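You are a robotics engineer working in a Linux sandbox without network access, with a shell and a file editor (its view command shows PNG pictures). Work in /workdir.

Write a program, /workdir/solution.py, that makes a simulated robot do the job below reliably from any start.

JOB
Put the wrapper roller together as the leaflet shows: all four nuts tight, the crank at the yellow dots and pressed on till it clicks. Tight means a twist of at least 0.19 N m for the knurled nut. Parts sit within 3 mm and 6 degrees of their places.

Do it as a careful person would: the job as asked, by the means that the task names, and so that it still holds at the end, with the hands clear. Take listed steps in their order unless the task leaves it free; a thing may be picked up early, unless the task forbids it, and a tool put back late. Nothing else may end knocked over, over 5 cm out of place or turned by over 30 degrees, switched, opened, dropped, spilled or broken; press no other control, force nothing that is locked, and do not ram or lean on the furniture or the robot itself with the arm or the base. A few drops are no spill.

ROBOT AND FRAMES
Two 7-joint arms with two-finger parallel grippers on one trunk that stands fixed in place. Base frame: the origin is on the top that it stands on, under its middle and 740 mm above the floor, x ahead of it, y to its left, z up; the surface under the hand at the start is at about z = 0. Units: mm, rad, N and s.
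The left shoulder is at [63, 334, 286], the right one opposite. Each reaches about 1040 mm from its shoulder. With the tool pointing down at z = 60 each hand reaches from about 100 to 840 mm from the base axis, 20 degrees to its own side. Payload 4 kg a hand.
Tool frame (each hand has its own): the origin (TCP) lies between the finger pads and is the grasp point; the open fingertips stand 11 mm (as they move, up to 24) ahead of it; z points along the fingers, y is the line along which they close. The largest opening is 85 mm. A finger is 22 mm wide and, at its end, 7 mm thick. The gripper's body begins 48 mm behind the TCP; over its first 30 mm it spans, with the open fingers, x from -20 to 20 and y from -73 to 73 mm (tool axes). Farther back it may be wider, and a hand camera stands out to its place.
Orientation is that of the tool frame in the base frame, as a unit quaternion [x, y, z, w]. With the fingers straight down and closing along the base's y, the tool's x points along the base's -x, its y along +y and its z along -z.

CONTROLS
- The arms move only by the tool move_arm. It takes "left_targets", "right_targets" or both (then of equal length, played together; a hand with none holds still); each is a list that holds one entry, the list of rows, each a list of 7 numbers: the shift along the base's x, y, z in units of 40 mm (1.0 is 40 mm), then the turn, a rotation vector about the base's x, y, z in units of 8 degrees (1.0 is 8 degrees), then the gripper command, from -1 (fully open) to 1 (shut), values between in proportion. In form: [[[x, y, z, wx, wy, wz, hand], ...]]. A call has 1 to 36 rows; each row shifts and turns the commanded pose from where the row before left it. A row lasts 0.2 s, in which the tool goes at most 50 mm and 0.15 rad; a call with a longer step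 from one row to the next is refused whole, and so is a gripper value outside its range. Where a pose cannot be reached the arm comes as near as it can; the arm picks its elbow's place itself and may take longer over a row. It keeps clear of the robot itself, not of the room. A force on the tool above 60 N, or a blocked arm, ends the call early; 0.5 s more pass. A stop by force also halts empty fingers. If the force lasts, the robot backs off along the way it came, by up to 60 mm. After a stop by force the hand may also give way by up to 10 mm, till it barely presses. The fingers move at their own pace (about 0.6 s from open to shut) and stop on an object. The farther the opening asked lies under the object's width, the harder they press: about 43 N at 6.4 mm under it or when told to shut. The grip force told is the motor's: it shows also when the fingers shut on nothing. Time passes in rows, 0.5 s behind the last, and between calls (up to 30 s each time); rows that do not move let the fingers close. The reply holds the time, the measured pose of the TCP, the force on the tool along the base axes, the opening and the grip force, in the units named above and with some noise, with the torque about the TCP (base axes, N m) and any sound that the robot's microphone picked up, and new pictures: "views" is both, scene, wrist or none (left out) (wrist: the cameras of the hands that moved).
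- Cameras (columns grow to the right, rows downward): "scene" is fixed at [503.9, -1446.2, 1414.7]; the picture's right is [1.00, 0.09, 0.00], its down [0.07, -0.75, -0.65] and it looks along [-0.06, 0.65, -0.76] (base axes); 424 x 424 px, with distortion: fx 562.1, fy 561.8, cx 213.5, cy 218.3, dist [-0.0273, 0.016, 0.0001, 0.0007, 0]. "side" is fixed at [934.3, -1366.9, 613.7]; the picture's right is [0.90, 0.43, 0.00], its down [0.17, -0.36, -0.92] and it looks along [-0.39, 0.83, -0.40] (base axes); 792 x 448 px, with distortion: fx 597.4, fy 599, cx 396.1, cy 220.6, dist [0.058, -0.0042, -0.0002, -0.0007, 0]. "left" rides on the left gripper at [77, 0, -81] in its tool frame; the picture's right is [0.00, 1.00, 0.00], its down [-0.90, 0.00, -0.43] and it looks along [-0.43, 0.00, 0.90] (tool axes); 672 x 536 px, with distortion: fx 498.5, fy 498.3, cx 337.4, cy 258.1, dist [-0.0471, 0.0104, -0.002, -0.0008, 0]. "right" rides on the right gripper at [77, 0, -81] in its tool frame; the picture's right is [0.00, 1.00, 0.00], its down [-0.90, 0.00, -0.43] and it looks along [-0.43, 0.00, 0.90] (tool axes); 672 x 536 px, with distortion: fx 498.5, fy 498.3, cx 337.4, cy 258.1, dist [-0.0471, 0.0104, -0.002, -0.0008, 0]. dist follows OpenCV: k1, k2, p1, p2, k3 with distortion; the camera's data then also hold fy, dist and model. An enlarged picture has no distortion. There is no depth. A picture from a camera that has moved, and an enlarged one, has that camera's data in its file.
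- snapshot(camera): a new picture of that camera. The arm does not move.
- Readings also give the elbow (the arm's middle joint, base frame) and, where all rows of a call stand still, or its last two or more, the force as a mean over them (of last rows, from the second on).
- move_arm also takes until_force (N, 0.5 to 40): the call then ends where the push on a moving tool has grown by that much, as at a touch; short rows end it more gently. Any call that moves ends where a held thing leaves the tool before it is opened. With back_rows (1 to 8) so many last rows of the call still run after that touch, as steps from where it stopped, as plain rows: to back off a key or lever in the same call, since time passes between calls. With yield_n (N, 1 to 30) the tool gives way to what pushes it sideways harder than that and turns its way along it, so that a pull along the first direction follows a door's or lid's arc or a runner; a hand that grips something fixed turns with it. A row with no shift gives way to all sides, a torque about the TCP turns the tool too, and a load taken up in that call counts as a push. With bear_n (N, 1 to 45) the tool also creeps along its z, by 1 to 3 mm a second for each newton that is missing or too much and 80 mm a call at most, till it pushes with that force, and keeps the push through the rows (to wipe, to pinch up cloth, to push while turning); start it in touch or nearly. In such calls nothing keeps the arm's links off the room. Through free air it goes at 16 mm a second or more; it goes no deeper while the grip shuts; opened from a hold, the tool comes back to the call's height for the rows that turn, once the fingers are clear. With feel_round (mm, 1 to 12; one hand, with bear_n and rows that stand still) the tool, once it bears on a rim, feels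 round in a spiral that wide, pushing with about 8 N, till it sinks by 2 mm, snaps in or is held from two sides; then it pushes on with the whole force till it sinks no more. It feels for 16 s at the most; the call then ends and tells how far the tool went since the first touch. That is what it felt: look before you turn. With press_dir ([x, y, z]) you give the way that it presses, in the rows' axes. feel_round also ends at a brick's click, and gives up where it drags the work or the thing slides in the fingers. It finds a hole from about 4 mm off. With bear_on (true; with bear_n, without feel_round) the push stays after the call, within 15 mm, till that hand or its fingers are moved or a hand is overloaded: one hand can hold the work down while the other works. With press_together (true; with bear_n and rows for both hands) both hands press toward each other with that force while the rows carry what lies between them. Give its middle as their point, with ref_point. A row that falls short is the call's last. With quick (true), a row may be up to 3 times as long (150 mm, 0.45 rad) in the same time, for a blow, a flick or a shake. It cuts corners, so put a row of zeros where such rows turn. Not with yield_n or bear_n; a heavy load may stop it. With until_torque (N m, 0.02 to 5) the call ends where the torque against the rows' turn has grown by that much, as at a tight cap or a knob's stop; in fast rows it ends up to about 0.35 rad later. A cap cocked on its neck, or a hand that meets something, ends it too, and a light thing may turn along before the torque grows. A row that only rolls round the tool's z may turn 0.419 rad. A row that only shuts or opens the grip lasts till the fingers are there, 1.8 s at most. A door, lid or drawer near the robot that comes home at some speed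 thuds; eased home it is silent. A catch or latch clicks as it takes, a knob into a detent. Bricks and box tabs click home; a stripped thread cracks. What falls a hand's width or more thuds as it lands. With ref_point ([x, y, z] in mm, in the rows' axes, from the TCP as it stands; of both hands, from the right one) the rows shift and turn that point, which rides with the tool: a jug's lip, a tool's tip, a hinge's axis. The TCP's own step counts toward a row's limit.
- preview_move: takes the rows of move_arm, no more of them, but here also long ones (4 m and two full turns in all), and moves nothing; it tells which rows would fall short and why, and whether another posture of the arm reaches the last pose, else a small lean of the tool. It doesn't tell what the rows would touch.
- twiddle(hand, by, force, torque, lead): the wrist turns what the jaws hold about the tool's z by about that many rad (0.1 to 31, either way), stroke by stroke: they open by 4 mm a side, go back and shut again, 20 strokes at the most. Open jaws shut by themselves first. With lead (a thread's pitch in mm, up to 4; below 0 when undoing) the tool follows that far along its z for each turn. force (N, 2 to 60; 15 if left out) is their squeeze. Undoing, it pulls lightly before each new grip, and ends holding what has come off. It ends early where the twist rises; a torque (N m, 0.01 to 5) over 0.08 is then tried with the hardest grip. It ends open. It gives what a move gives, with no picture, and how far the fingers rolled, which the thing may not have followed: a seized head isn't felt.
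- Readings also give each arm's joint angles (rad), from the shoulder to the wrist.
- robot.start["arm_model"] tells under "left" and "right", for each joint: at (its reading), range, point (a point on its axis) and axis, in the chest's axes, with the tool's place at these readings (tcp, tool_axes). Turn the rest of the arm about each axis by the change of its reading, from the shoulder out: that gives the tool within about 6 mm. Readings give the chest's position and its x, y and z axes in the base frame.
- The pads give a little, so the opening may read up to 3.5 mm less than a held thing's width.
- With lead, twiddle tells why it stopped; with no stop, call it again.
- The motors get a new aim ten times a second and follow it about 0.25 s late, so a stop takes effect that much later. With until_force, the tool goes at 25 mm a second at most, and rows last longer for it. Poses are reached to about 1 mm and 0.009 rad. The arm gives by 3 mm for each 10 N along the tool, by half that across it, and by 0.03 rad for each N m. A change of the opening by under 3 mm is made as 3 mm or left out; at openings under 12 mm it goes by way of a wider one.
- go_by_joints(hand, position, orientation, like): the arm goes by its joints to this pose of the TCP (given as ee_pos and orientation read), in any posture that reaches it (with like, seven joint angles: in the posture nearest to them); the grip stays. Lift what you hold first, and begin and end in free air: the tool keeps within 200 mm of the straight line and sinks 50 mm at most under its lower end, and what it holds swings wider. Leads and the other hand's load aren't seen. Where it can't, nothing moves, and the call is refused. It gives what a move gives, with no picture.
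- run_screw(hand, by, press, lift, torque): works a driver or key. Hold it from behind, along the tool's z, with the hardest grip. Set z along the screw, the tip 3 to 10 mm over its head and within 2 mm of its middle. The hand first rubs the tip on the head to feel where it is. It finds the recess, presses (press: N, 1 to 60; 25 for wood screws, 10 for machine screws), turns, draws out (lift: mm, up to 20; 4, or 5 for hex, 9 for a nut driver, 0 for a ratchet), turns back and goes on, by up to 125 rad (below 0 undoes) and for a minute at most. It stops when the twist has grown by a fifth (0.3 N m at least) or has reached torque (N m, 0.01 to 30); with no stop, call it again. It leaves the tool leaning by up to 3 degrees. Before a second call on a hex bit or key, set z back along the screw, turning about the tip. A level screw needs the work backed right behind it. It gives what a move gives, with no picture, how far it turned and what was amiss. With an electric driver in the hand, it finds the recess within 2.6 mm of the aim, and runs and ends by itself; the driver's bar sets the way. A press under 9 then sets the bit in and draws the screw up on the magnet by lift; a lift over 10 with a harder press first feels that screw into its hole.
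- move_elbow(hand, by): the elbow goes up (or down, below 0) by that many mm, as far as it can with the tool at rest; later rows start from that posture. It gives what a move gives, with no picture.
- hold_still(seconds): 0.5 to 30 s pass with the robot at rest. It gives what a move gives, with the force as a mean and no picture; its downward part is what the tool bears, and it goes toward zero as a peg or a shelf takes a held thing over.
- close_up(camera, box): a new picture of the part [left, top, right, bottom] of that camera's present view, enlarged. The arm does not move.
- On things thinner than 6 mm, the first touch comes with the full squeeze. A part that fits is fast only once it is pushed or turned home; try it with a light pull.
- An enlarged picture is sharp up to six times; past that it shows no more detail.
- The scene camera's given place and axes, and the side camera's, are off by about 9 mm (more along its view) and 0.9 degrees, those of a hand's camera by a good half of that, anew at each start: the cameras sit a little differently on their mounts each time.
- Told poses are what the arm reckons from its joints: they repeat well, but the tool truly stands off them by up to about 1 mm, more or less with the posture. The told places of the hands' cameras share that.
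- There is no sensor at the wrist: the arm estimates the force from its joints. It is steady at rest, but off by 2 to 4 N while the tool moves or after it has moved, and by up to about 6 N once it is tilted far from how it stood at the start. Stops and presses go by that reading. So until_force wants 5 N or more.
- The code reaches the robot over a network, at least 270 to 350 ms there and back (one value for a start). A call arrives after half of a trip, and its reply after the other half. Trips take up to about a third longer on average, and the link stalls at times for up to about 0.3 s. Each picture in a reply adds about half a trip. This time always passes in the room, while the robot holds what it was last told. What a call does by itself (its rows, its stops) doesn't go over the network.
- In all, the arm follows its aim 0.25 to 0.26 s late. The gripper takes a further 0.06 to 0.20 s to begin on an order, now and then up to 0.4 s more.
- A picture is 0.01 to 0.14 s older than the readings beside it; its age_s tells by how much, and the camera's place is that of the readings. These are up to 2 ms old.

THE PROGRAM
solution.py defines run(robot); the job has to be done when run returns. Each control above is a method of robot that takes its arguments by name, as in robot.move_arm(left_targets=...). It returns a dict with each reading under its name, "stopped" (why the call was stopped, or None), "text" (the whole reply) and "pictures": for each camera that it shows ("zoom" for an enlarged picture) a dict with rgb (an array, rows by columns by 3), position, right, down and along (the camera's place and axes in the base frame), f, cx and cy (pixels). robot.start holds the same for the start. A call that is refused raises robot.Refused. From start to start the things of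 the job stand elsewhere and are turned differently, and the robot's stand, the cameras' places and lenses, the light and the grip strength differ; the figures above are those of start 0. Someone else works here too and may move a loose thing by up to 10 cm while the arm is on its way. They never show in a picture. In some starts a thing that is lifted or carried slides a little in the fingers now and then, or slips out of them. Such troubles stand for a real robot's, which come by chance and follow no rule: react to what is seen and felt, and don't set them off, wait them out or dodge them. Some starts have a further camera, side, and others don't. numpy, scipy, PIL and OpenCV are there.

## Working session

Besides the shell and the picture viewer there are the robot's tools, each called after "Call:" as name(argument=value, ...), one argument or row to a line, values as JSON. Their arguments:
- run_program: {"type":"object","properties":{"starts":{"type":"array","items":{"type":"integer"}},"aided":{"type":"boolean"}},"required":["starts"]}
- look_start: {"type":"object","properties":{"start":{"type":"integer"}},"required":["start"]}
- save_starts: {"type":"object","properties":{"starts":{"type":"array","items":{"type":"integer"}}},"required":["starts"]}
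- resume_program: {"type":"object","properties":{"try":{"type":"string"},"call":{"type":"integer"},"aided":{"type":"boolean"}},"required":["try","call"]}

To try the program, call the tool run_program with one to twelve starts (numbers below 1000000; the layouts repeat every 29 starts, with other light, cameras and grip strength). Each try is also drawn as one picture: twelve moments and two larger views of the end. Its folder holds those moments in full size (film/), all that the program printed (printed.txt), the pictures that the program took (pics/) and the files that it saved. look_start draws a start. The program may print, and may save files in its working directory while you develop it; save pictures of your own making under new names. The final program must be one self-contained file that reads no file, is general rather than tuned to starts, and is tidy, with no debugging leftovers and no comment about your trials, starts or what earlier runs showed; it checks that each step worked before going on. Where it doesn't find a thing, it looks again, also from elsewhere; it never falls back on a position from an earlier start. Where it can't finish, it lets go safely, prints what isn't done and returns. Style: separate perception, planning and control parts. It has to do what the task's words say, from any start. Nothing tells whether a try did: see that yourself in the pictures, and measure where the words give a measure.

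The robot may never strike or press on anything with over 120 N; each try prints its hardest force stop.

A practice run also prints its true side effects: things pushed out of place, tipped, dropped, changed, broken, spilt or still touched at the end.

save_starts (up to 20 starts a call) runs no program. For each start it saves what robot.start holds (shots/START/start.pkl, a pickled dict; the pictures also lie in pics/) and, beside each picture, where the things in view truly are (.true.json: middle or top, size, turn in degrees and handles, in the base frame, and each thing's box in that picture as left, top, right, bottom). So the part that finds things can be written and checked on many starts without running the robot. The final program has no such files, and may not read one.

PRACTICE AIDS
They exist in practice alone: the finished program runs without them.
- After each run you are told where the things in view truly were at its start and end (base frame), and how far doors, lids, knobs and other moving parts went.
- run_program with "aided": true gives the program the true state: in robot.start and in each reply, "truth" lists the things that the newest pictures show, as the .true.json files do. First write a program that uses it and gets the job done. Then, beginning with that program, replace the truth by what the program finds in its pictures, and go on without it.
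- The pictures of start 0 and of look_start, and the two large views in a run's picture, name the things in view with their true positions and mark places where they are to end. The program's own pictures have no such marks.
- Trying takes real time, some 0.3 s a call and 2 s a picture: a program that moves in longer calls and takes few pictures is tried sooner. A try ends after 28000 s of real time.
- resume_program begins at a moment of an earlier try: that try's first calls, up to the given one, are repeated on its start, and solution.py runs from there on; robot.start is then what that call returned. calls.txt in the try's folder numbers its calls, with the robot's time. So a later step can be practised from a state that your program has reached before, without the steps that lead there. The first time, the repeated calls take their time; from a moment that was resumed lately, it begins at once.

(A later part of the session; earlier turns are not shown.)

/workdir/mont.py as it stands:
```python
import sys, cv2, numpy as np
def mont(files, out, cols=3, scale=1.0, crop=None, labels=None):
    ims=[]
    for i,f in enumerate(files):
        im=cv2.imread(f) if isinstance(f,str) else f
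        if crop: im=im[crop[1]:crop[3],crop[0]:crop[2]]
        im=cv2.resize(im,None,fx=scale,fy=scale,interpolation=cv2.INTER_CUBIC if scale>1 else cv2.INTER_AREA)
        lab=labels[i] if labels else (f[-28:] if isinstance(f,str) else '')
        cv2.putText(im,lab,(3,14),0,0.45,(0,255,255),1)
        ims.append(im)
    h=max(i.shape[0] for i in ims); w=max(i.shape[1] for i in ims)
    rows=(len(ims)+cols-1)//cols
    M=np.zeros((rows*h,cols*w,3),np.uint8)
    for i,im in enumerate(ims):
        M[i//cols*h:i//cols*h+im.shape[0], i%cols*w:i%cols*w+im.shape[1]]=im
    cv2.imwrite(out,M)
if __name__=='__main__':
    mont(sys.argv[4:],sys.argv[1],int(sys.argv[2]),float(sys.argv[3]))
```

Call:
run_program(
  starts=[6],
  aided=true,
)

```text
start 6: the program ran to its end; ended at 5 s after 9 calls; force stops 0; side effects: none; picture: runs/003_start6/film.png
truly, at the start (base frame, mm): side frame middle [220.0, -190.0, 44.0], turned -38.0 degrees; bridge bar middle [174.0, -115.0, 6.0], turned -47.0 degrees; bearing block middle [68.0, -211.0, 17.0], turned -110.0 degrees; bearing block middle [93.0, -16.0, 17.0], turned 153.0 degrees; dough ramp middle [322.0, 4.0, 29.0], turned 179.0 degrees; side frame middle [445.0, -403.0, 44.0], turned -77.0 degrees; bridge bar middle [538.0, -476.0, 6.0], turned -106.0 degrees; bearing block middle [189.0, -280.0, 17.0], turned 65.0 degrees; bearing block middle [686.0, -417.0, 17.0], turned 136.0 degrees; dough ramp middle [580.0, -296.0, 29.0], turned -129.0 degrees; drive roller middle [458.0, -151.0, 29.0], turned 45.0 degrees; pressure roller middle [500.0, -94.0, 29.0], turned 45.0 degrees; knurled nut middle [129.0, -190.0, 7.0], turned -147.0 degrees; knurled nut middle [172.0, 0.0, 7.0], turned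 -104.0 degrees; knurled nut middle [430.0, -644.0, 7.0], turned 35.0 degrees; knurled nut middle [643.0, -450.0, 7.0], turned 23.0 degrees
truly, at the end (base frame, mm): side frame middle [220.0, -190.0, 44.0], turned -38.0 degrees; bridge bar middle [174.0, -115.0, 6.0], turned -47.0 degrees; bearing block middle [68.0, -211.0, 17.0], turned -110.0 degrees; bearing block middle [93.0, -16.0, 17.0], turned 153.0 degrees; dough ramp middle [322.0, 4.0, 29.0], turned 179.0 degrees; side frame middle [445.0, -403.0, 44.0], turned -77.0 degrees; bridge bar middle [538.0, -476.0, 6.0], turned -106.0 degrees; bearing block middle [189.0, -280.0, 17.0], turned 65.0 degrees; bearing block middle [686.0, -417.0, 17.0], turned 136.0 degrees; dough ramp middle [580.0, -296.0, 29.0], turned -129.0 degrees; drive roller middle [458.0, -151.0, 29.0], turned 45.0 degrees; pressure roller middle [500.0, -94.0, 29.0], turned 45.0 degrees; knurled nut middle [129.0, -190.0, 7.0], turned -147.0 degrees; knurled nut middle [172.0, 0.0, 7.0], turned -104.0 degrees; knurled nut middle [430.0, -644.0, 7.0], turned 35.0 degrees; knurled nut middle [643.0, -450.0, 7.0], turned 23.0 degrees
oot_top_z': [0.0, 12.0]}, {'name': 'bearing block', 'centre': [68.0, -211.0, 17.0], 'size': [26.0, 33.0, 33.0], 'yaw': -110.0, 'tilt': 0, 'foot_top_z': [0.0, 33.0]}, {'name': 'bearing block', 'centre': [93.0, -16.0, 17.0], 'size': [26.0, 33.0, 33.0], 'yaw': 153.0, 'tilt': 0, 'foot_top_z': [0.0, 33.0]}, {'name': 'dough ramp', 'centre': [322.0, 4.0, 29.0], 'size': [132.0, 40.0, 58.0], 'yaw': 179.0, 'tilt': 0, 'foot_top_z': [0.0, 58.0]}, {'name': 'side frame', 'centre': [445.0, -403.0, 44.0], 'size': [18.0, 82.0, 88.0], 'yaw': -77.0, 'tilt': 0, 'foot_top_z': [0.0, 89.0]}, {'name': 'bridge bar', 'centre': [538.0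, -476.0, 6.0], 'size': [18.0, 82.0, 12.0], 'yaw': -106.0, 'tilt': 0, 'foot_top_z': [0.0, 12.0]}, {'name': 'bearing block', 'centre': [189.0, -280.0, 17.0], 'size': [26.0, 33.0, 33.0], 'yaw': 65.0, 'tilt': 0, 'foot_top_z': [0.0, 33.0]}, {'name': 'bearing block', 'centre': [686.0, -417.0, 17.0], 'size': [26.0, 33.0, 33.0], 'yaw': 136.0, 'tilt': 0, 'foot_top_z': [0.0, 33.0]}, {'name': 'dough ramp', 'centre': [580.0, -296.0, 29.0], 'size': [132.0, 40.0, 58.0], 'yaw': -129.0, 'tilt': 0, 'foot_top_z': [0.0, 58.0]}, {'name': 'drive roller', 'centre': [458.0, -151.0, 29.0], 'size': [32.0, 32.0, 229.0], 'yaw': 45.0, 'tilt': 90, 'foot_top_z': [13.0, 45.0]}, {'name': 'pressure roller', 'centre': [500.0, -94.0, 29.0], 'size': [32.0, 32.0, 209.0], 'yaw': 45.0, 'tilt': 90, 'foot_top_z': [13.0, 45.0]}, {'name': 'knurled nut', 'centre': [129.0, -190.0, 7.0], 'size': [25.0, 24.0, 14.0], 'yaw': -147.0, 'tilt': 0, 'foot_top_z': [0.0, 14.0]}, {'name': 'knurled nut', 'centre': [172.0, 0.0, 7.0], 'size': [25.0, 24.0, 14.0], 'yaw': -104.0, 'tilt': 0, 'foot_top_z': [0.0, 14.0]}, {'name': 'knurled nut', 'centre': [430.0, -644.0, 7.0], 'size': [25.0, 24.0, 14.0], 'yaw': 35.0, 'tilt': 0, 'foot_top_z': [0.0, 14.0]}, {'name': 'knurled nut', 'centre': [643.0, -450.0, 7.0], 'size': [25.0, 24.0, 14.0], 'yaw': 23.0, 'tilt': 0, 'foot_top_z': [0.0, 14.0]}]
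2.00 times; it has an f, cx and cy of its own (424, 424, 3)
4.18 times; it has an f, cx and cy of its own (424, 424, 3)
4.20 times; it has an f, cx and cy of its own (424, 424, 3)
4.19 times; it has an f, cx and cy of its own (424, 424, 3)
4.21 times; it has an f, cx and cy of its own (424, 424, 3)
4.21 times; it has an f, cx and cy of its own (424, 424, 3)
4.20 times; it has an f, cx and cy of its own (424, 424, 3)
3.53 times; it has an f, cx and cy of its own (424, 424, 3)
2.82 times; it has an f, cx and cy of its own (424, 424, 3)
```

```bash
cd /workdir; ls runs/003_start6 runs/003_start6/*/; cat runs/003_start6/calls.txt; cat runs/003_start6/pics/002*.json; python3 mont.py v/a.png 3 1.5 $(ls runs/003_start6/pics/*zoom*.png)
```

```text
runs/003_start6:
calls.txt
film
film.png
pics
printed.txt
solution.py

runs/003_start6/film/:
00_0s.png
01_0s.png
02_0s.png
03_0s.png
04_0s.png
05_0s.png
06_5s.png
07_5s.png
08_5s.png
09_5s.png
10_5s.png
11_5s.png

runs/003_start6/pics/:
000_left.json
000_left.png
000_right.json
000_right.png
000_scene.json
000_scene.png
000_side.json
000_side.png
001_zoom.json
001_zoom.png
002_zoom.json
002_zoom.png
003_zoom.json
003_zoom.png
004_zoom.json
004_zoom.png
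005_zoom.json
005_zoom.png
006_zoom.json
006_zoom.png
007_zoom.json
007_zoom.png
008_zoom.json
008_zoom.png
009_zoom.json
009_zoom.png
1 0.2 s close_up
2 0.7 s close_up
3 1.3 s close_up
4 1.8 s close_up
5 2.3 s close_up
6 2.8 s close_up
7 3.4 s close_up
8 3.9 s close_up
9 4.4 s close_up
{"position": [-368.0, -112.5, 684.7], "right": [-0.179, -0.9839, 0.0], "down": [-0.6264, 0.1139, -0.7712], "along": [0.7587, -0.138, -0.6366], "f": 1919.4, "cx": 899.3, "cy": 667.5, "age_s": 0.027}
```

View /workdir/v/a.png

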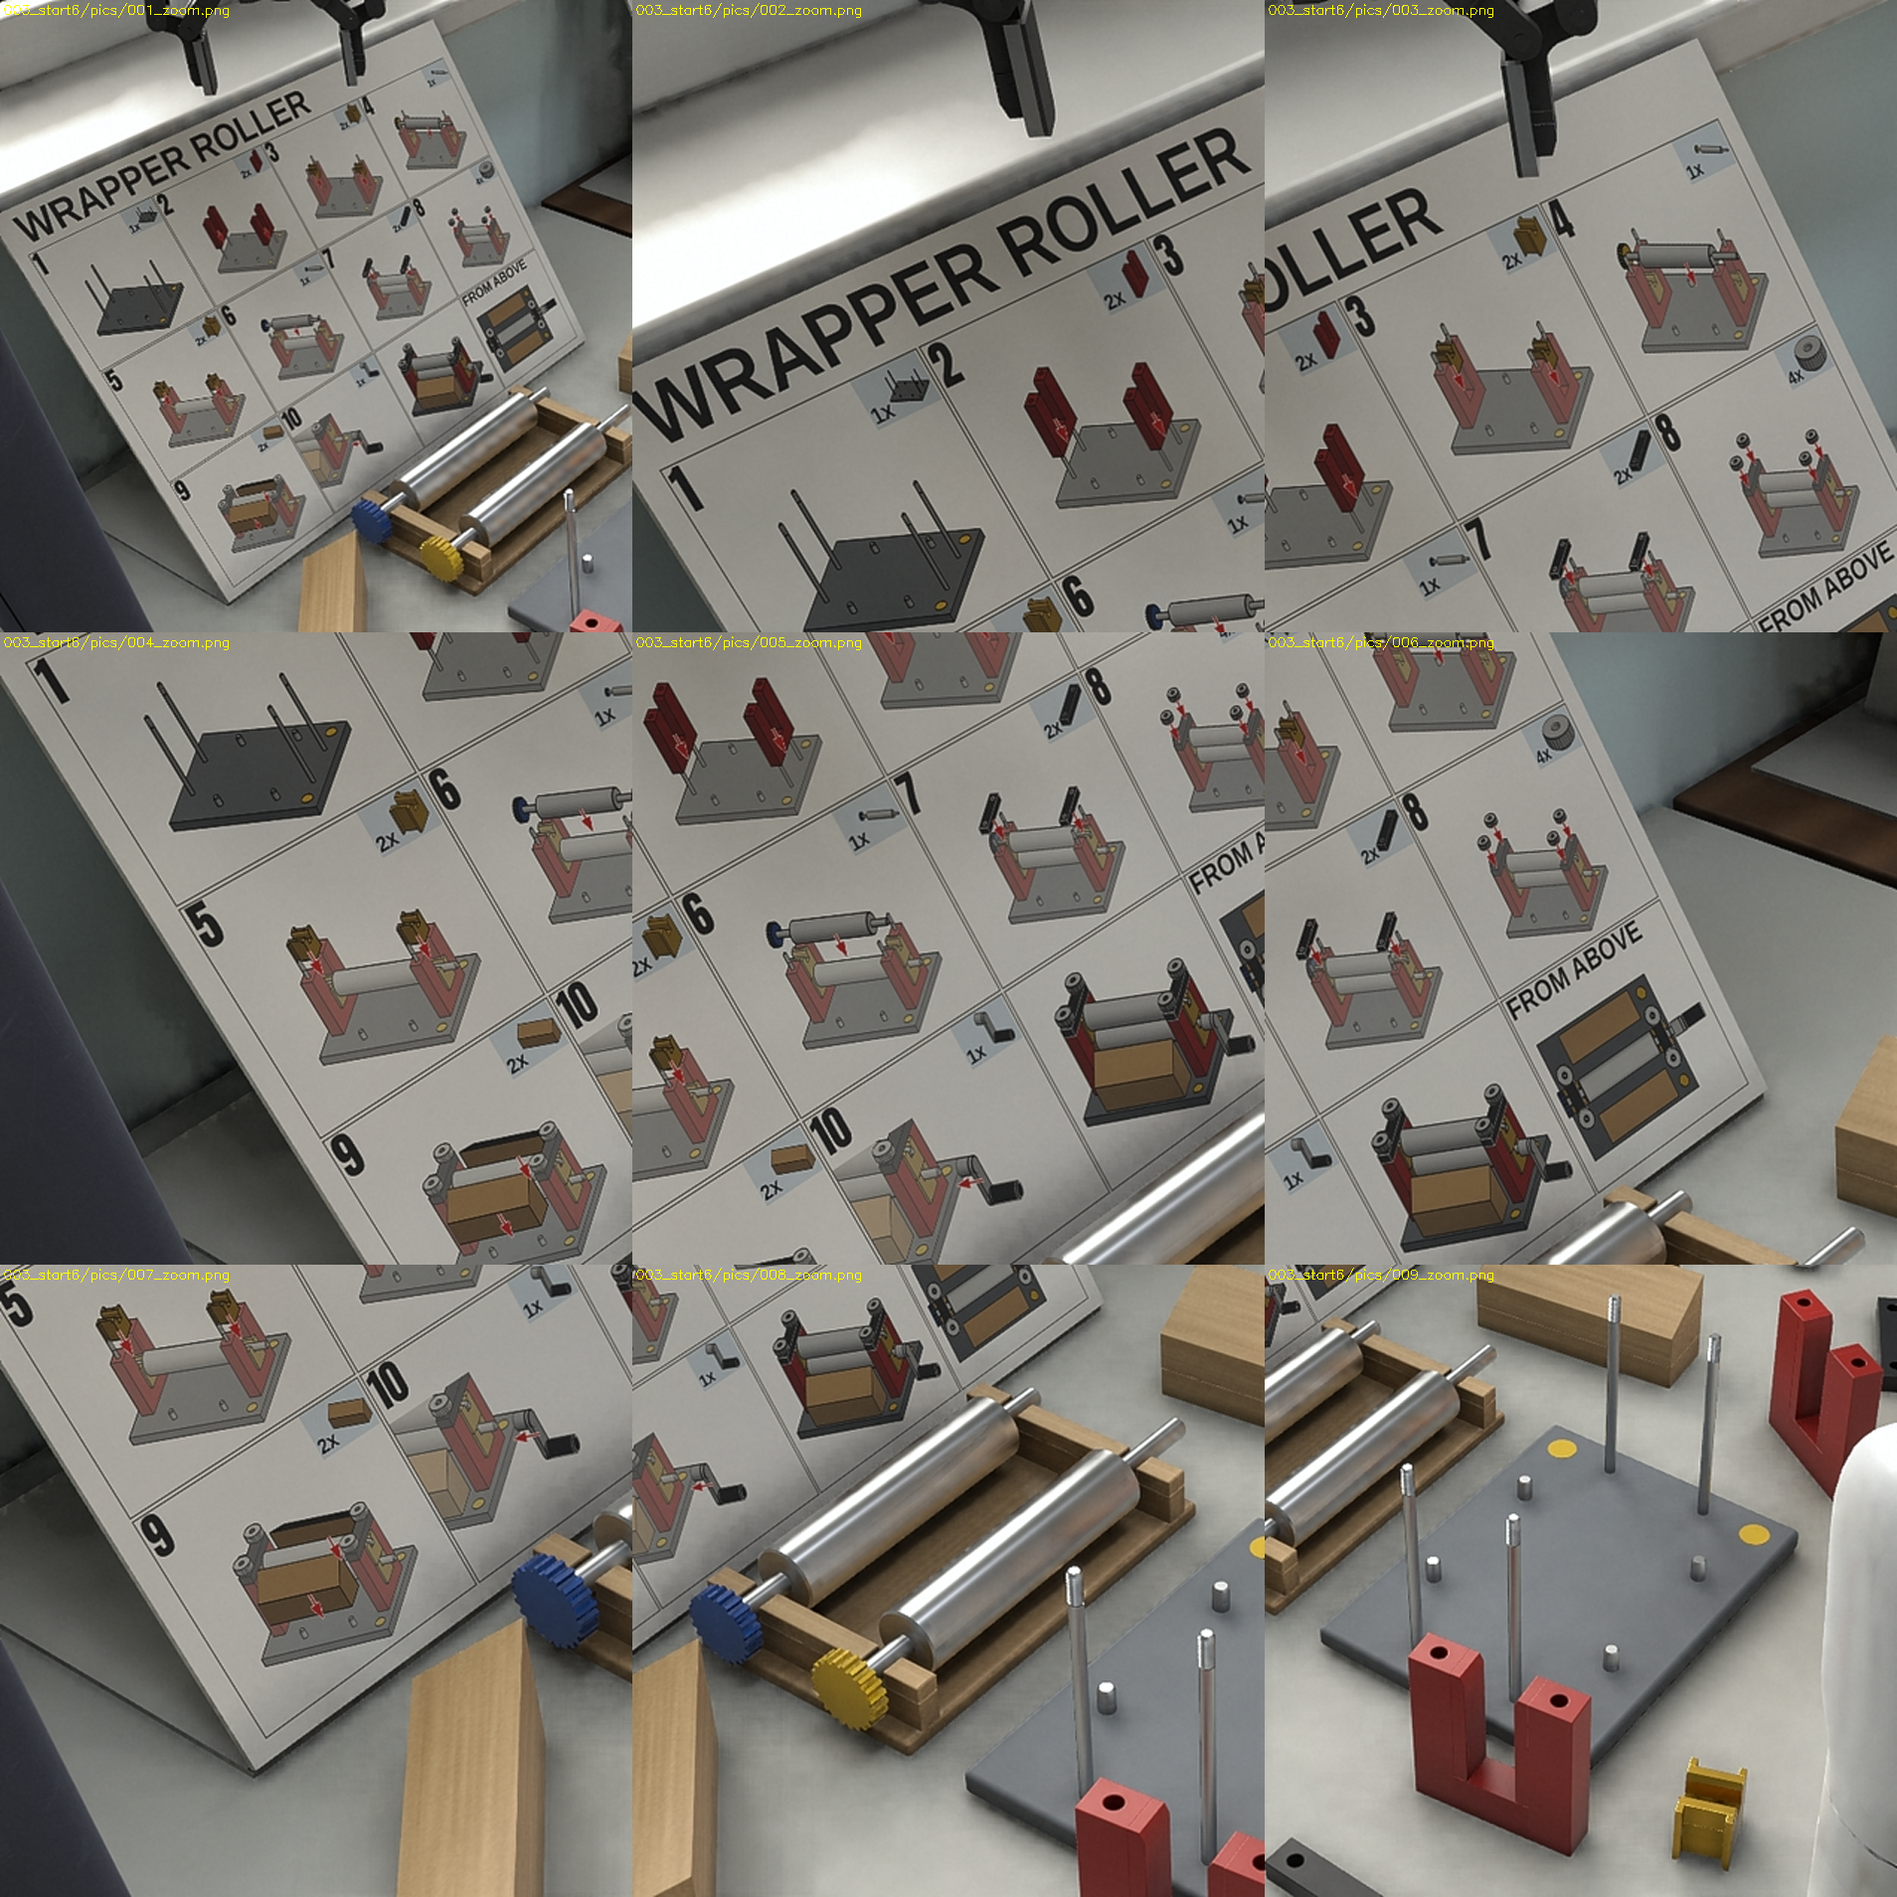

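View /workdir/runs/003_start6/film.png

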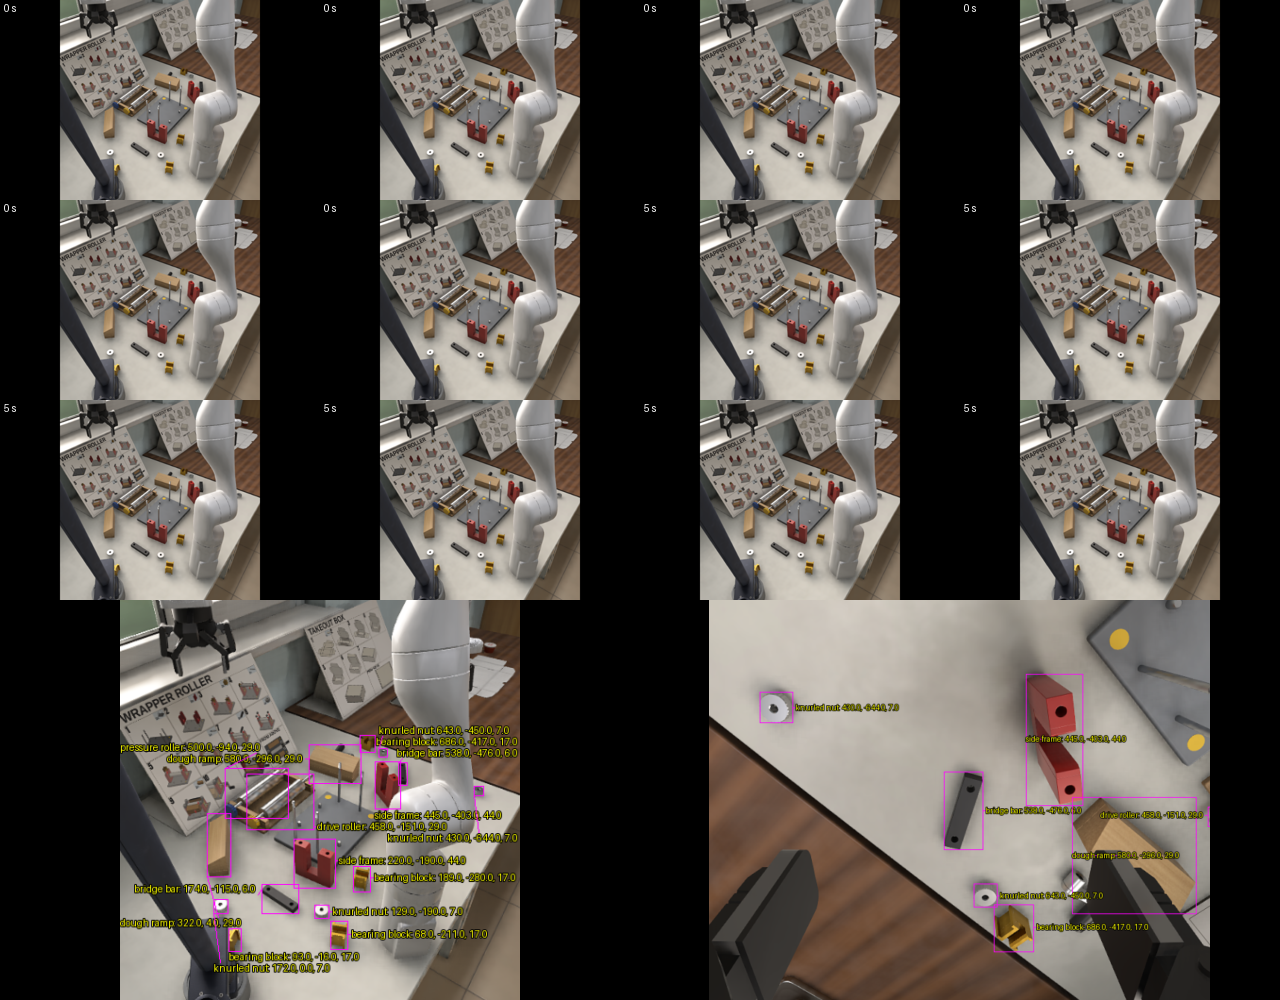

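```bash
cd /workdir; python3 mont.py v/a.png 3 0.8 $(for i in 1 2 7 9 10 11 15 24 25; do echo shots/$i/pics/000_side.png; done); python3 - <<'EOF'
import pickle,json,numpy as np
for i in range(29):
    s=pickle.load(open(f'shots/{i}/start.pkl','rb'))
    p=s['pictures']
    print(i,p['side']['position'],p['side']['rgb'].shape[:2],p['scene']['rgb'].shape[:2],p['scene']['f'],p['right']['f'],p['right']['rgb'].shape[:2],p['right']['dist'],p['right']['model'],np.round(s['right_joint angles'],1), np.round(p['right']['position']-s['right_ee_pos']))
EOF
```

```text
0 [  934.3 -1366.9   613.7] (448, 792) (424, 424) 562.1 498.5 (536, 672) [-0.0471  0.0104 -0.002  -0.0008  0.    ] radial [-0.1  0.5  0.6  1.4 -0.3  1.3 -2.4] [-77.  -1.  82.]
1 [  783.9 -1138.5   329.2] (448, 792) (424, 424) 365.8 498.5 (536, 672) [-0.0471  0.0104 -0.002  -0.0008  0.    ] radial [ 0.2  0.4  0.8  1.6 -0.3  1.3 -2.5] [-78.   0.  82.]
2 [  786.5 -1105.7   401.3] (448, 792) (424, 424) 523.1 498.5 (536, 672) [-0.0471  0.0104 -0.002  -0.0008  0.    ] radial [ 0.1  0.3  0.8  1.5 -0.2  1.4 -2.5] [-76.   0.  82.]
3 [  778.1 -1031.4   314.2] (448, 792) (424, 424) 469.4 498.5 (536, 672) [-0.0471  0.0104 -0.002  -0.0008  0.    ] radial [-0.4  0.4  0.4  1.4 -0.2  1.4 -2.3] [-76.   1.  82.]
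4 [  491.8 -1139.2   503.3] (448, 792) (424, 424) 440.9 498.5 (536, 672) [-0.0471  0.0104 -0.002  -0.0008  0.    ] radial [-0.4  0.5  0.3  1.5 -0.2  1.2 -2.4] [-77.   0.  82.]
5 [  445.7 -1196.4   449.3] (448, 792) (424, 424) 405.3 498.5 (536, 672) [-0.0471  0.0104 -0.002  -0.0008  0.    ] radial [-0.4  0.4  0.4  1.5 -0.2  1.3 -2.4] [-76.  -0.  82.]
6 [  725.7 -1354.8   598.6] (448, 792) (424, 424) 459.6 498.5 (536, 672) [-0.0471  0.0104 -0.002  -0.0008  0.    ] radial [ 0.2  0.3  0.8  1.7 -0.3  1.2 -2.5] [-76.  -1.  82.]
7 [ 1000.8 -1757.8   764.3] (448, 792) (424, 424) 409.2 498.5 (536, 672) [-0.0471  0.0104 -0.002  -0.0008  0.    ] radial [-0.4  0.3  0.4  1.4 -0.1  1.5 -2.3] [-77.  -1.  82.]
8 [  402.7 -1160.3   351.1] (448, 792) (424, 424) 412.4 498.5 (536, 672) [-0.0471  0.0104 -0.002  -0.0008  0.    ] radial [-0.5  0.4  0.2  1.4 -0.1  1.3 -2.4] [-76.   0.  82.]
9 [  535.2 -1875.2   648.6] (448, 792) (424, 424) 527.4 498.5 (536, 672) [-0.0471  0.0104 -0.002  -0.0008  0.    ] radial [-0.2  0.2  0.5  1.6 -0.1  1.4 -2.5] [-77.   1.  82.]
10 [  779.  -1127.3   400.2] (448, 792) (424, 424) 409.5 498.5 (536, 672) [-0.0471  0.0104 -0.002  -0.0008  0.    ] radial [-0.3  0.4  0.4  1.4 -0.2  1.4 -2.4] [-77.  -0.  82.]
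11 [  811.9 -1440.6   631.9] (448, 792) (424, 424) 355.2 498.5 (536, 672) [-0.0471  0.0104 -0.002  -0.0008  0.    ] radial [ 0.8  0.4  1.6  1.7 -0.4  1.5 -2.3] [-77.  -1.  82.]
12 [  316.6 -1438.5   511.2] (448, 792) (424, 424) 426.2 498.5 (536, 672) [-0.0471  0.0104 -0.002  -0.0008  0.    ] radial [-0.5  0.5  0.3  1.3 -0.1  1.4 -2.3] [-77.  -1.  82.]
13 [  607.3 -1158.7   370.8] (448, 792) (424, 424) 562.1 498.5 (536, 672) [-0.0471  0.0104 -0.002  -0.0008  0.    ] radial [-0.2  0.4  0.6  1.4 -0.2  1.4 -2.4] [-77.   1.  82.]
14 [  580.2 -1416.6   654.7] (448, 792) (424, 424) 404.5 498.5 (536, 672) [-0.0471  0.0104 -0.002  -0.0008  0.    ] radial [-0.2  0.3  0.5  1.6 -0.2  1.3 -2.4] [-77.   1.  82.]
15 [  739.8 -1547.5   435.3] (448, 792) (424, 424) 402.6 498.5 (536, 672) [-0.0471  0.0104 -0.002  -0.0008  0.    ] radial [-0.4  0.2  0.3  1.6 -0.1  1.4 -2.4] [-78.  -1.  82.]
16 [  582.5 -1506.5   387.9] (448, 792) (424, 424) 414.8 498.5 (536, 672) [-0.0471  0.0104 -0.002  -0.0008  0.    ] radial [-0.1  0.1  0.5  1.6 -0.1  1.4 -2.6] [-78.  -0.  82.]
17 [  470.2 -1068.2   491.2] (448, 792) (424, 424) 562.1 498.5 (536, 672) [-0.0471  0.0104 -0.002  -0.0008  0.    ] radial [ 0.   0.1  0.6  1.6 -0.1  1.4 -2.5] [-77.  -1.  82.]
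18 [  555.3 -1590.6   378. ] (448, 792) (424, 424) 431.4 498.5 (536, 672) [-0.0471  0.0104 -0.002  -0.0008  0.    ] radial [ 0.1  0.3  0.7  1.7 -0.2  1.2 -2.5] [-77.   1.  82.]
19 [  588.2 -1151.4   426.2] (448, 792) (424, 424) 518.7 498.5 (536, 672) [-0.0471  0.0104 -0.002  -0.0008  0.    ] radial [-0.3  0.4  0.4  1.4 -0.2  1.3 -2.4] [-78.  -0.  82.]
20 [ 1080.5 -1670.6   540.4] (448, 792) (424, 424) 521.6 498.5 (536, 672) [-0.0471  0.0104 -0.002  -0.0008  0.    ] radial [ 0.3  0.4  0.9  1.4 -0.3  1.5 -2.5] [-76.   1.  82.]
21 [  636.  -1439.7   444.1] (448, 792) (424, 424) 472.9 498.5 (536, 672) [-0.0471  0.0104 -0.002  -0.0008  0.    ] radial [ 0.1  0.2  0.6  1.6 -0.1  1.4 -2.6] [-77.   1.  82.]
22 [  501.2 -1439.4   386.8] (448, 792) (424, 424) 562.1 498.5 (536, 672) [-0.0471  0.0104 -0.002  -0.0008  0.    ] radial [-0.2  0.4  0.6  1.3 -0.2  1.4 -2.4] [-76.   0.  82.]
23 [  704.  -1084.7   473.9] (448, 792) (424, 424) 381.7 498.5 (536, 672) [-0.0471  0.0104 -0.002  -0.0008  0.    ] radial [ 0.   0.1  0.6  1.7 -0.1  1.4 -2.6] [-77.   0.  81.]
24 [  569.6 -1248.9   527.8] (448, 792) (424, 424) 489.3 498.5 (536, 672) [-0.0471  0.0104 -0.002  -0.0008  0.    ] radial [-0.4  0.4  0.4  1.4 -0.2  1.4 -2.3] [-77.   0.  82.]
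25 [ 794.6 -926.3  423.5] (448, 792) (424, 424) 381.5 498.5 (536, 672) [-0.0471  0.0104 -0.002  -0.0008  0.    ] radial [-0.4  0.4  0.4  1.4 -0.2  1.3 -2.4] [-77.   1.  82.]
26 [  457.6 -1122.1   445.1] (448, 792) (424, 424) 519.1 498.5 (536, 672) [-0.0471  0.0104 -0.002  -0.0008  0.    ] radial [-0.4  0.3  0.4  1.8 -0.1  1.1 -2.4] [-77.   0.  82.]
27 [  984.  -1318.7   472. ] (448, 792) (424, 424) 453.1 498.5 (536, 672) [-0.0471  0.0104 -0.002  -0.0008  0.    ] radial [-0.3  0.4  0.5  1.4 -0.2  1.4 -2.3] [-76.  -1.  82.]
28 [  608.7 -1056.8   537.8] (448, 792) (424, 424) 429.3 498.5 (536, 672) [-0.0471  0.0104 -0.002  -0.0008  0.    ] radial [-0.1  0.1  0.5  1.6 -0.1  1.4 -2.6] [-78.   0.  82.]
```

View /workdir/v/a.png

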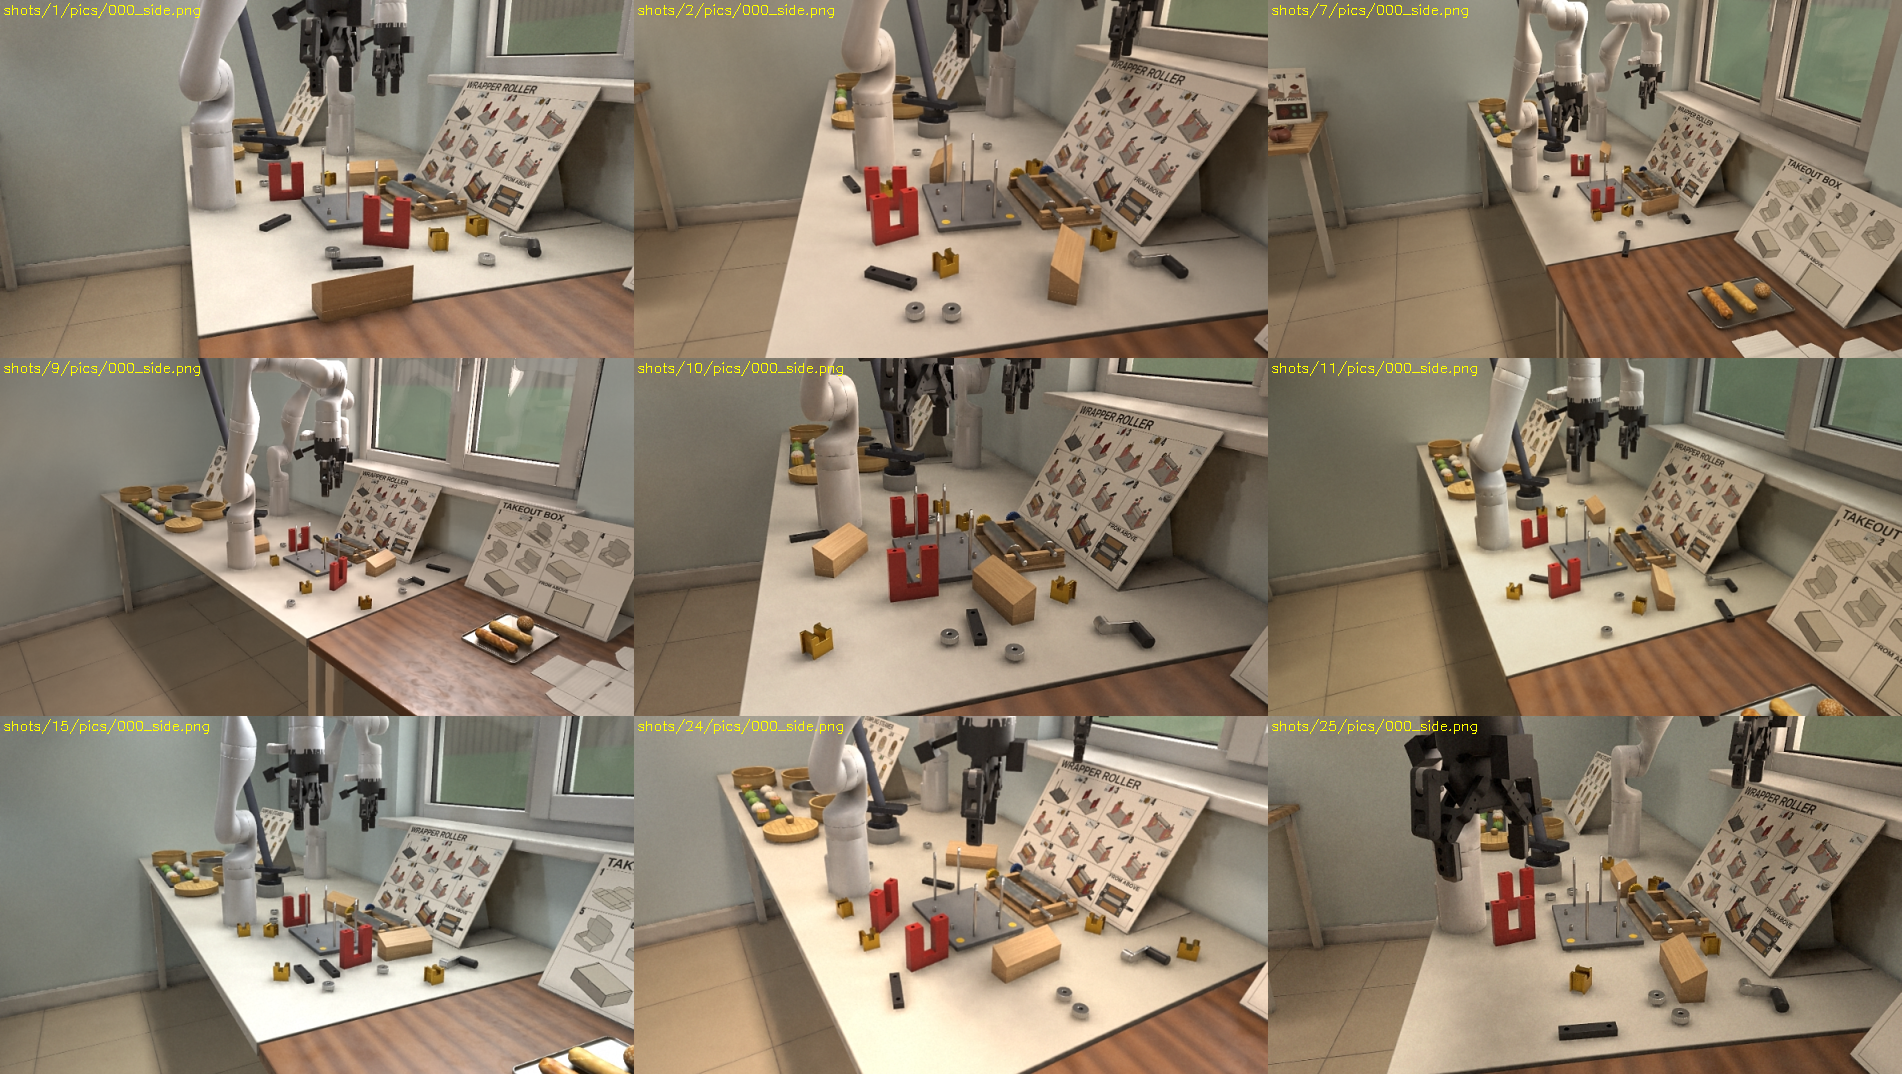

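```bash
cd /workdir; cat > dev.py <<'EOF'
import numpy as np, cv2, pickle
from scipy.spatial.transform import Rotation as Rot
np.set_printoptions(precision=2, suppress=True, linewidth=170)
def rz(a): return Rot.from_rotvec([0,0,a]).as_matrix()
def down(yaw, tilt=0.0):
    "tool down; yaw = direction the camera looks (deg); tilt>0 leans the fingers forward (camera looks more level)"
    return rz(np.radians(yaw)) @ Rot.from_rotvec([0,-np.radians(tilt),0]).as_matrix() @ np.diag([-1.,1,-1])
CAM=np.array([77.,0,-81]); CAM_ALONG=np.array([-0.4325,0,0.9016])
class Dev:
    def __init__(s, robot):
        s.r=robot; s.last=robot.start; s.grip={'left':-1,'right':-1}; s.shots=[]
    def pose(s,h):
        return np.array(s.last[h+'_ee_pos']), Rot.from_quat(s.last[h+'_orientation']).as_matrix()
    def rows(s,h,p,R,step=40,astep=0.13,spin=None):
        p0,R0=s.pose(h)
        d=np.array(p)-p0; w=Rot.from_matrix(R@R0.T).as_rotvec()
        n=int(max(1,np.ceil(np.linalg.norm(d)/step),np.ceil(np.linalg.norm(w)/astep)))
        return [list(d/n/40)+list(w/n/np.radians(8))+[s.grip[h]] for _ in range(n)]
    def go(s,h,p,R,step=40,astep=0.13,**k):
        rows=s.rows(h,p,R,step,astep)
        for i in range(0,len(rows),36):
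            s.last=s.r.move_arm(**{h+'_targets':[rows[i:i+36]]},**k)
        p1,R1=s.pose(h)
        print(h,'t',s.last['time_s'],'to',np.array(p),'err',p1-p,np.degrees(Rot.from_matrix(R1@R.T).as_rotvec()),'F',s.last[h+'_wrist_force'],'q',s.last[h+'_joint angles'],s.last['stopped'])
        return s.last
    def lookpose(s,target,yaw,dist,tilt=0):
        R=down(yaw,tilt)
        return np.array(target)-R@(CAM+CAM_ALONG*dist),R
    def shot(s,h,tag,zoom=None,target=None):
        if zoom is None:
            r=s.r.snapshot(camera=h); pic=r['pictures'][h]
        else:
            cx,cy=336,262
            if target is not None:
                p,R=s.pose(h); q=R.T@(np.array(target)-p)-CAM
                cx=337.4+498.5*q[1]/(q@CAM_ALONG); cy=258.1+498.5*(q@np.array([-0.9016,0,-0.4325]))/(q@CAM_ALONG)
            w,hh=336/zoom,268/zoom
            cx=np.clip(cx,w,672-w); cy=np.clip(cy,hh,536-hh)
            r=s.r.close_up(camera=h,box=[int(cx-w),int(cy-hh),int(cx+w),int(cy+hh)]); pic=r['pictures']['zoom']
        s.shots.append(dict(tag=tag,hand=h,pic=pic,pos=s.last[h+'_ee_pos'],quat=s.last[h+'_orientation'],q=s.last[h+'_joint angles'],truth=r.get('truth')))
        return pic
    def save(s,name='shots.pkl'):
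        pickle.dump(s.shots,open(name,'wb'))
EOF
cat > solution.py <<'EOF'
import sys, os, time
sys.path.insert(0,'/workdir')
from dev import *
def run(robot):
    print(os.getcwd(), os.cpu_count())
    d=Dev(robot)
    d.go('left',[400,150,380],down(0))
    d.go('left',[350,350,380],down(0))
    print(d.last['text']); print(d.last.keys())
    P=np.array([355,-265,10.])
    d.go('right',[440,-400,300],down(0))
    for yaw,dist,tilt in [(0,380,0),(45,380,0),(90,380,-10),(135,380,-10),(45,380,-25),(-45,380,-10),(-90,380,-10),(0,300,-25)]:
        p,R=d.lookpose(P,yaw,dist,tilt)
        d.go('right',p,R)
        t=time.time()
        d.shot('right',f'plate{yaw}')
        d.shot('right',f'platez{yaw}',1.6)
        print('real',time.time()-t)
    d.save()
EOF
```

```text
(no output)
```

Call:
run_program(
  starts=[6],
  aided=true,
)

```text
start 6: the program ran to its end; ended at 38 s after 27 calls; force stops 0; side effects: none; picture: runs/004_start6/film.png
truly, at the start (base frame, mm): side frame middle [220.0, -190.0, 44.0], turned -38.0 degrees; bridge bar middle [174.0, -115.0, 6.0], turned -47.0 degrees; bearing block middle [68.0, -211.0, 17.0], turned -110.0 degrees; bearing block middle [93.0, -16.0, 17.0], turned 153.0 degrees; dough ramp middle [322.0, 4.0, 29.0], turned 179.0 degrees; side frame middle [445.0, -403.0, 44.0], turned -77.0 degrees; bridge bar middle [538.0, -476.0, 6.0], turned -106.0 degrees; bearing block middle [189.0, -280.0, 17.0], turned 65.0 degrees; bearing block middle [686.0, -417.0, 17.0], turned 136.0 degrees; dough ramp middle [580.0, -296.0, 29.0], turned -129.0 degrees; drive roller middle [458.0, -151.0, 29.0], turned 45.0 degrees; pressure roller middle [500.0, -94.0, 29.0], turned 45.0 degrees; knurled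 nut middle [129.0, -190.0, 7.0], turned -147.0 degrees; knurled nut middle [172.0, 0.0, 7.0], turned -104.0 degrees; knurled nut middle [430.0, -644.0, 7.0], turned 35.0 degrees; knurled nut middle [643.0, -450.0, 7.0], turned 23.0 degrees
truly, at the end (base frame, mm): side frame middle [220.0, -190.0, 44.0], turned -38.0 degrees; bridge bar middle [174.0, -115.0, 6.0], turned -47.0 degrees; bearing block middle [68.0, -211.0, 17.0], turned -110.0 degrees; bearing block middle [93.0, -16.0, 17.0], turned 153.0 degrees; dough ramp middle [322.0, 4.0, 29.0], turned 179.0 degrees; side frame middle [445.0, -403.0, 44.0], turned -77.0 degrees; bridge bar middle [538.0, -476.0, 6.0], turned -106.0 degrees; bearing block middle [189.0, -280.0, 17.0], turned 65.0 degrees; bearing block middle [686.0, -417.0, 17.0], turned 136.0 degrees; dough ramp middle [580.0, -296.0, 29.0], turned -129.0 degrees; drive roller middle [458.0, -151.0, 29.0], turned 45.0 degrees; pressure roller middle [500.0, -94.0, 29.0], turned 45.0 degrees; knurled nut middle [129.0, -190.0, 7.0], turned -147.0 degrees; knurled nut middle [172.0, 0.0, 7.0], turned -104.0 degrees; knurled nut middle [430.0, -644.0, 7.0], turned 35.0 degrees; knurled nut middle [643.0, -450.0, 7.0], turned 23.0 degrees
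.0, 0.0, 0.001]
right_wrist_force: [-0.1, 0.3, 0.3]
right_torque: [-0.12, 0.05, -0.01]
right_finger_gap: 85.2
right_gripper_force: 0.0
right_joint angles: [0.244, 0.321, 0.841, 1.735, -0.257, 1.197, -2.475]
right_elbow: [195.2, -304.1, 682.8]
left joints allow a turn about the tool's z of: [1.047, -6.109]
chest position: [0.1, -0.2, 285.6]
chest axes: [[1.0, 0.0, 0.0001], [0.0, 1.0, 0.0002], [-0.0001, -0.0002, 1.0]]
dict_keys(['stopped', 'text', 'time_s', 'left_ee_pos', 'left_orientation', 'left_wrist_force', 'left_torque', 'left_finger_gap', 'left_gripper_force', 'left_joint angles', 'left_elbow', 'right_ee_pos', 'right_orientation', 'right_wrist_force', 'right_torque', 'right_finger_gap', 'right_gripper_force', 'right_joint angles', 'right_elbow', "left joints allow a turn about the tool's z of", 'chest position', 'chest axes', 'truth', 'pictures'])
right t 7.2 to [ 440 -400  300] err [0.  0.  0.2] [-0.11 -0.11  0.  ] F [1.4, -2.4, -0.9] q [0.466, 0.239, 0.822, 1.677, -0.18, 1.302, -2.751] None
right t 11.0 to [ 267.65 -265.    271.61] err [-0.25 -0.1  -1.11] [ 0.   -0.23  0.  ] F [2.9, -1.0, -0.5] q [1.71, 0.714, 2.309, 2.162, -0.508, 1.513, -2.372] None
real 1.566004991531372
right t 14.3 to [ 293.23 -326.77  271.61] err [0.97 0.77 0.79] [-0.03  0.36  0.13] F [-0.8, 0.1, -0.3] q [1.812, 0.372, 2.241, 2.119, -0.298, 1.278, -1.801] None
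real 1.3537497520446777
right t 17.6 to [ 355.  -305.6  282.8] err [ 0.1 -0.9  0.3] [0.26 0.01 0.08] F [-0.4, -1.2, -0.5] q [1.719, 0.171, 1.684, 1.953, 0.003, 1.213, -1.604] None
real 1.4722561836242676
right t 20.9 to [ 383.71 -293.71  282.8 ] err [-0.61  0.41  0.1 ] [-0.21 -0.34 -0.09] F [-1.2, -1.5, -0.1] q [2.028, 0.087, 1.909, 1.981, 0.068, 1.079, -0.939] None
real 1.4421744346618652
right t 25.6 to [ 377.2  -242.8   284.01] err [-0.4  -0.6   0.19] [-0.17 -0.09 -0.29] F [1.0, -1.1, 0.0] q [1.225, 0.761, 1.513, 1.593, -0.367, 1.71, -2.026] None
real 1.424820899963379
right t 30.1 to [ 326.29 -236.29  282.8 ] err [ 0.11 -0.31  0.2 ] [-0.1  -0.15  0.05] F [2.0, -1.0, -1.0] q [1.232, 0.909, 2.128, 1.941, -0.712, 1.906, -2.937] None
real 1.4457156658172607
right t 32.6 to [ 355.  -224.4  282.8] err [-18.2  -8.7   0.1] [-0.02 -0.33 29.17] F [-1.2, -0.3, -0.9] q [1.124, 1.033, 2.234, 1.948, -0.78, 2.051, -3.06] None
real 1.2085416316986084
right t 36.3 to [ 387.27 -265.    204.02] err [-0.07  0.7  -0.72] [-0.09  0.29  0.14] F [-1.0, 0.1, 0.5] q [0.916, 0.977, 1.541, 1.682, -0.682, 1.81, -2.384] None
real 1.376255989074707
```

```bash
cd /workdir; head -12 runs/004_start6/printed.txt; ls runs/004_start6; python3 mont.py v/a.png 3 0.9 $(ls runs/004_start6/pics/*zoom*.png | head -6)
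```

```text
/workdir/runs/004_start6 2
left t 2.1 to [400 150 380] err [-0.2  0.3 -0.3] [-0.11 -0.23  0.11] F [1.5, -0.4, -0.1] q [0.337, 0.173, -0.182, 1.438, 0.031, 1.531, 2.625] None
left t 5.7 to [350 350 380] err [-0.4 -6.5  0.8] [ 0.69  0.   -0.46] F [-3.0, -17.1, 1.7] q [1.059, -0.152, 0.946, 1.702, 0.136, 1.531, 3.025] None
time_s: 5.7
left_ee_pos: [349.6, 343.5, 380.8]
left_orientation: [0.004, 1.0, 0.006, 0.0]
left_wrist_force: [-3.0, -17.1, 1.7]
left_torque: [1.0, 0.07, 0.14]
left_finger_gap: 83.5
left_gripper_force: 0.0
left_joint angles: [1.059, -0.152, 0.946, 1.702, 0.136, 1.531, 3.025]
left_elbow: [38.1, 385.1, 703.1]
calls.txt
film
film.png
pics
printed.txt
shots.pkl
solution.py
```

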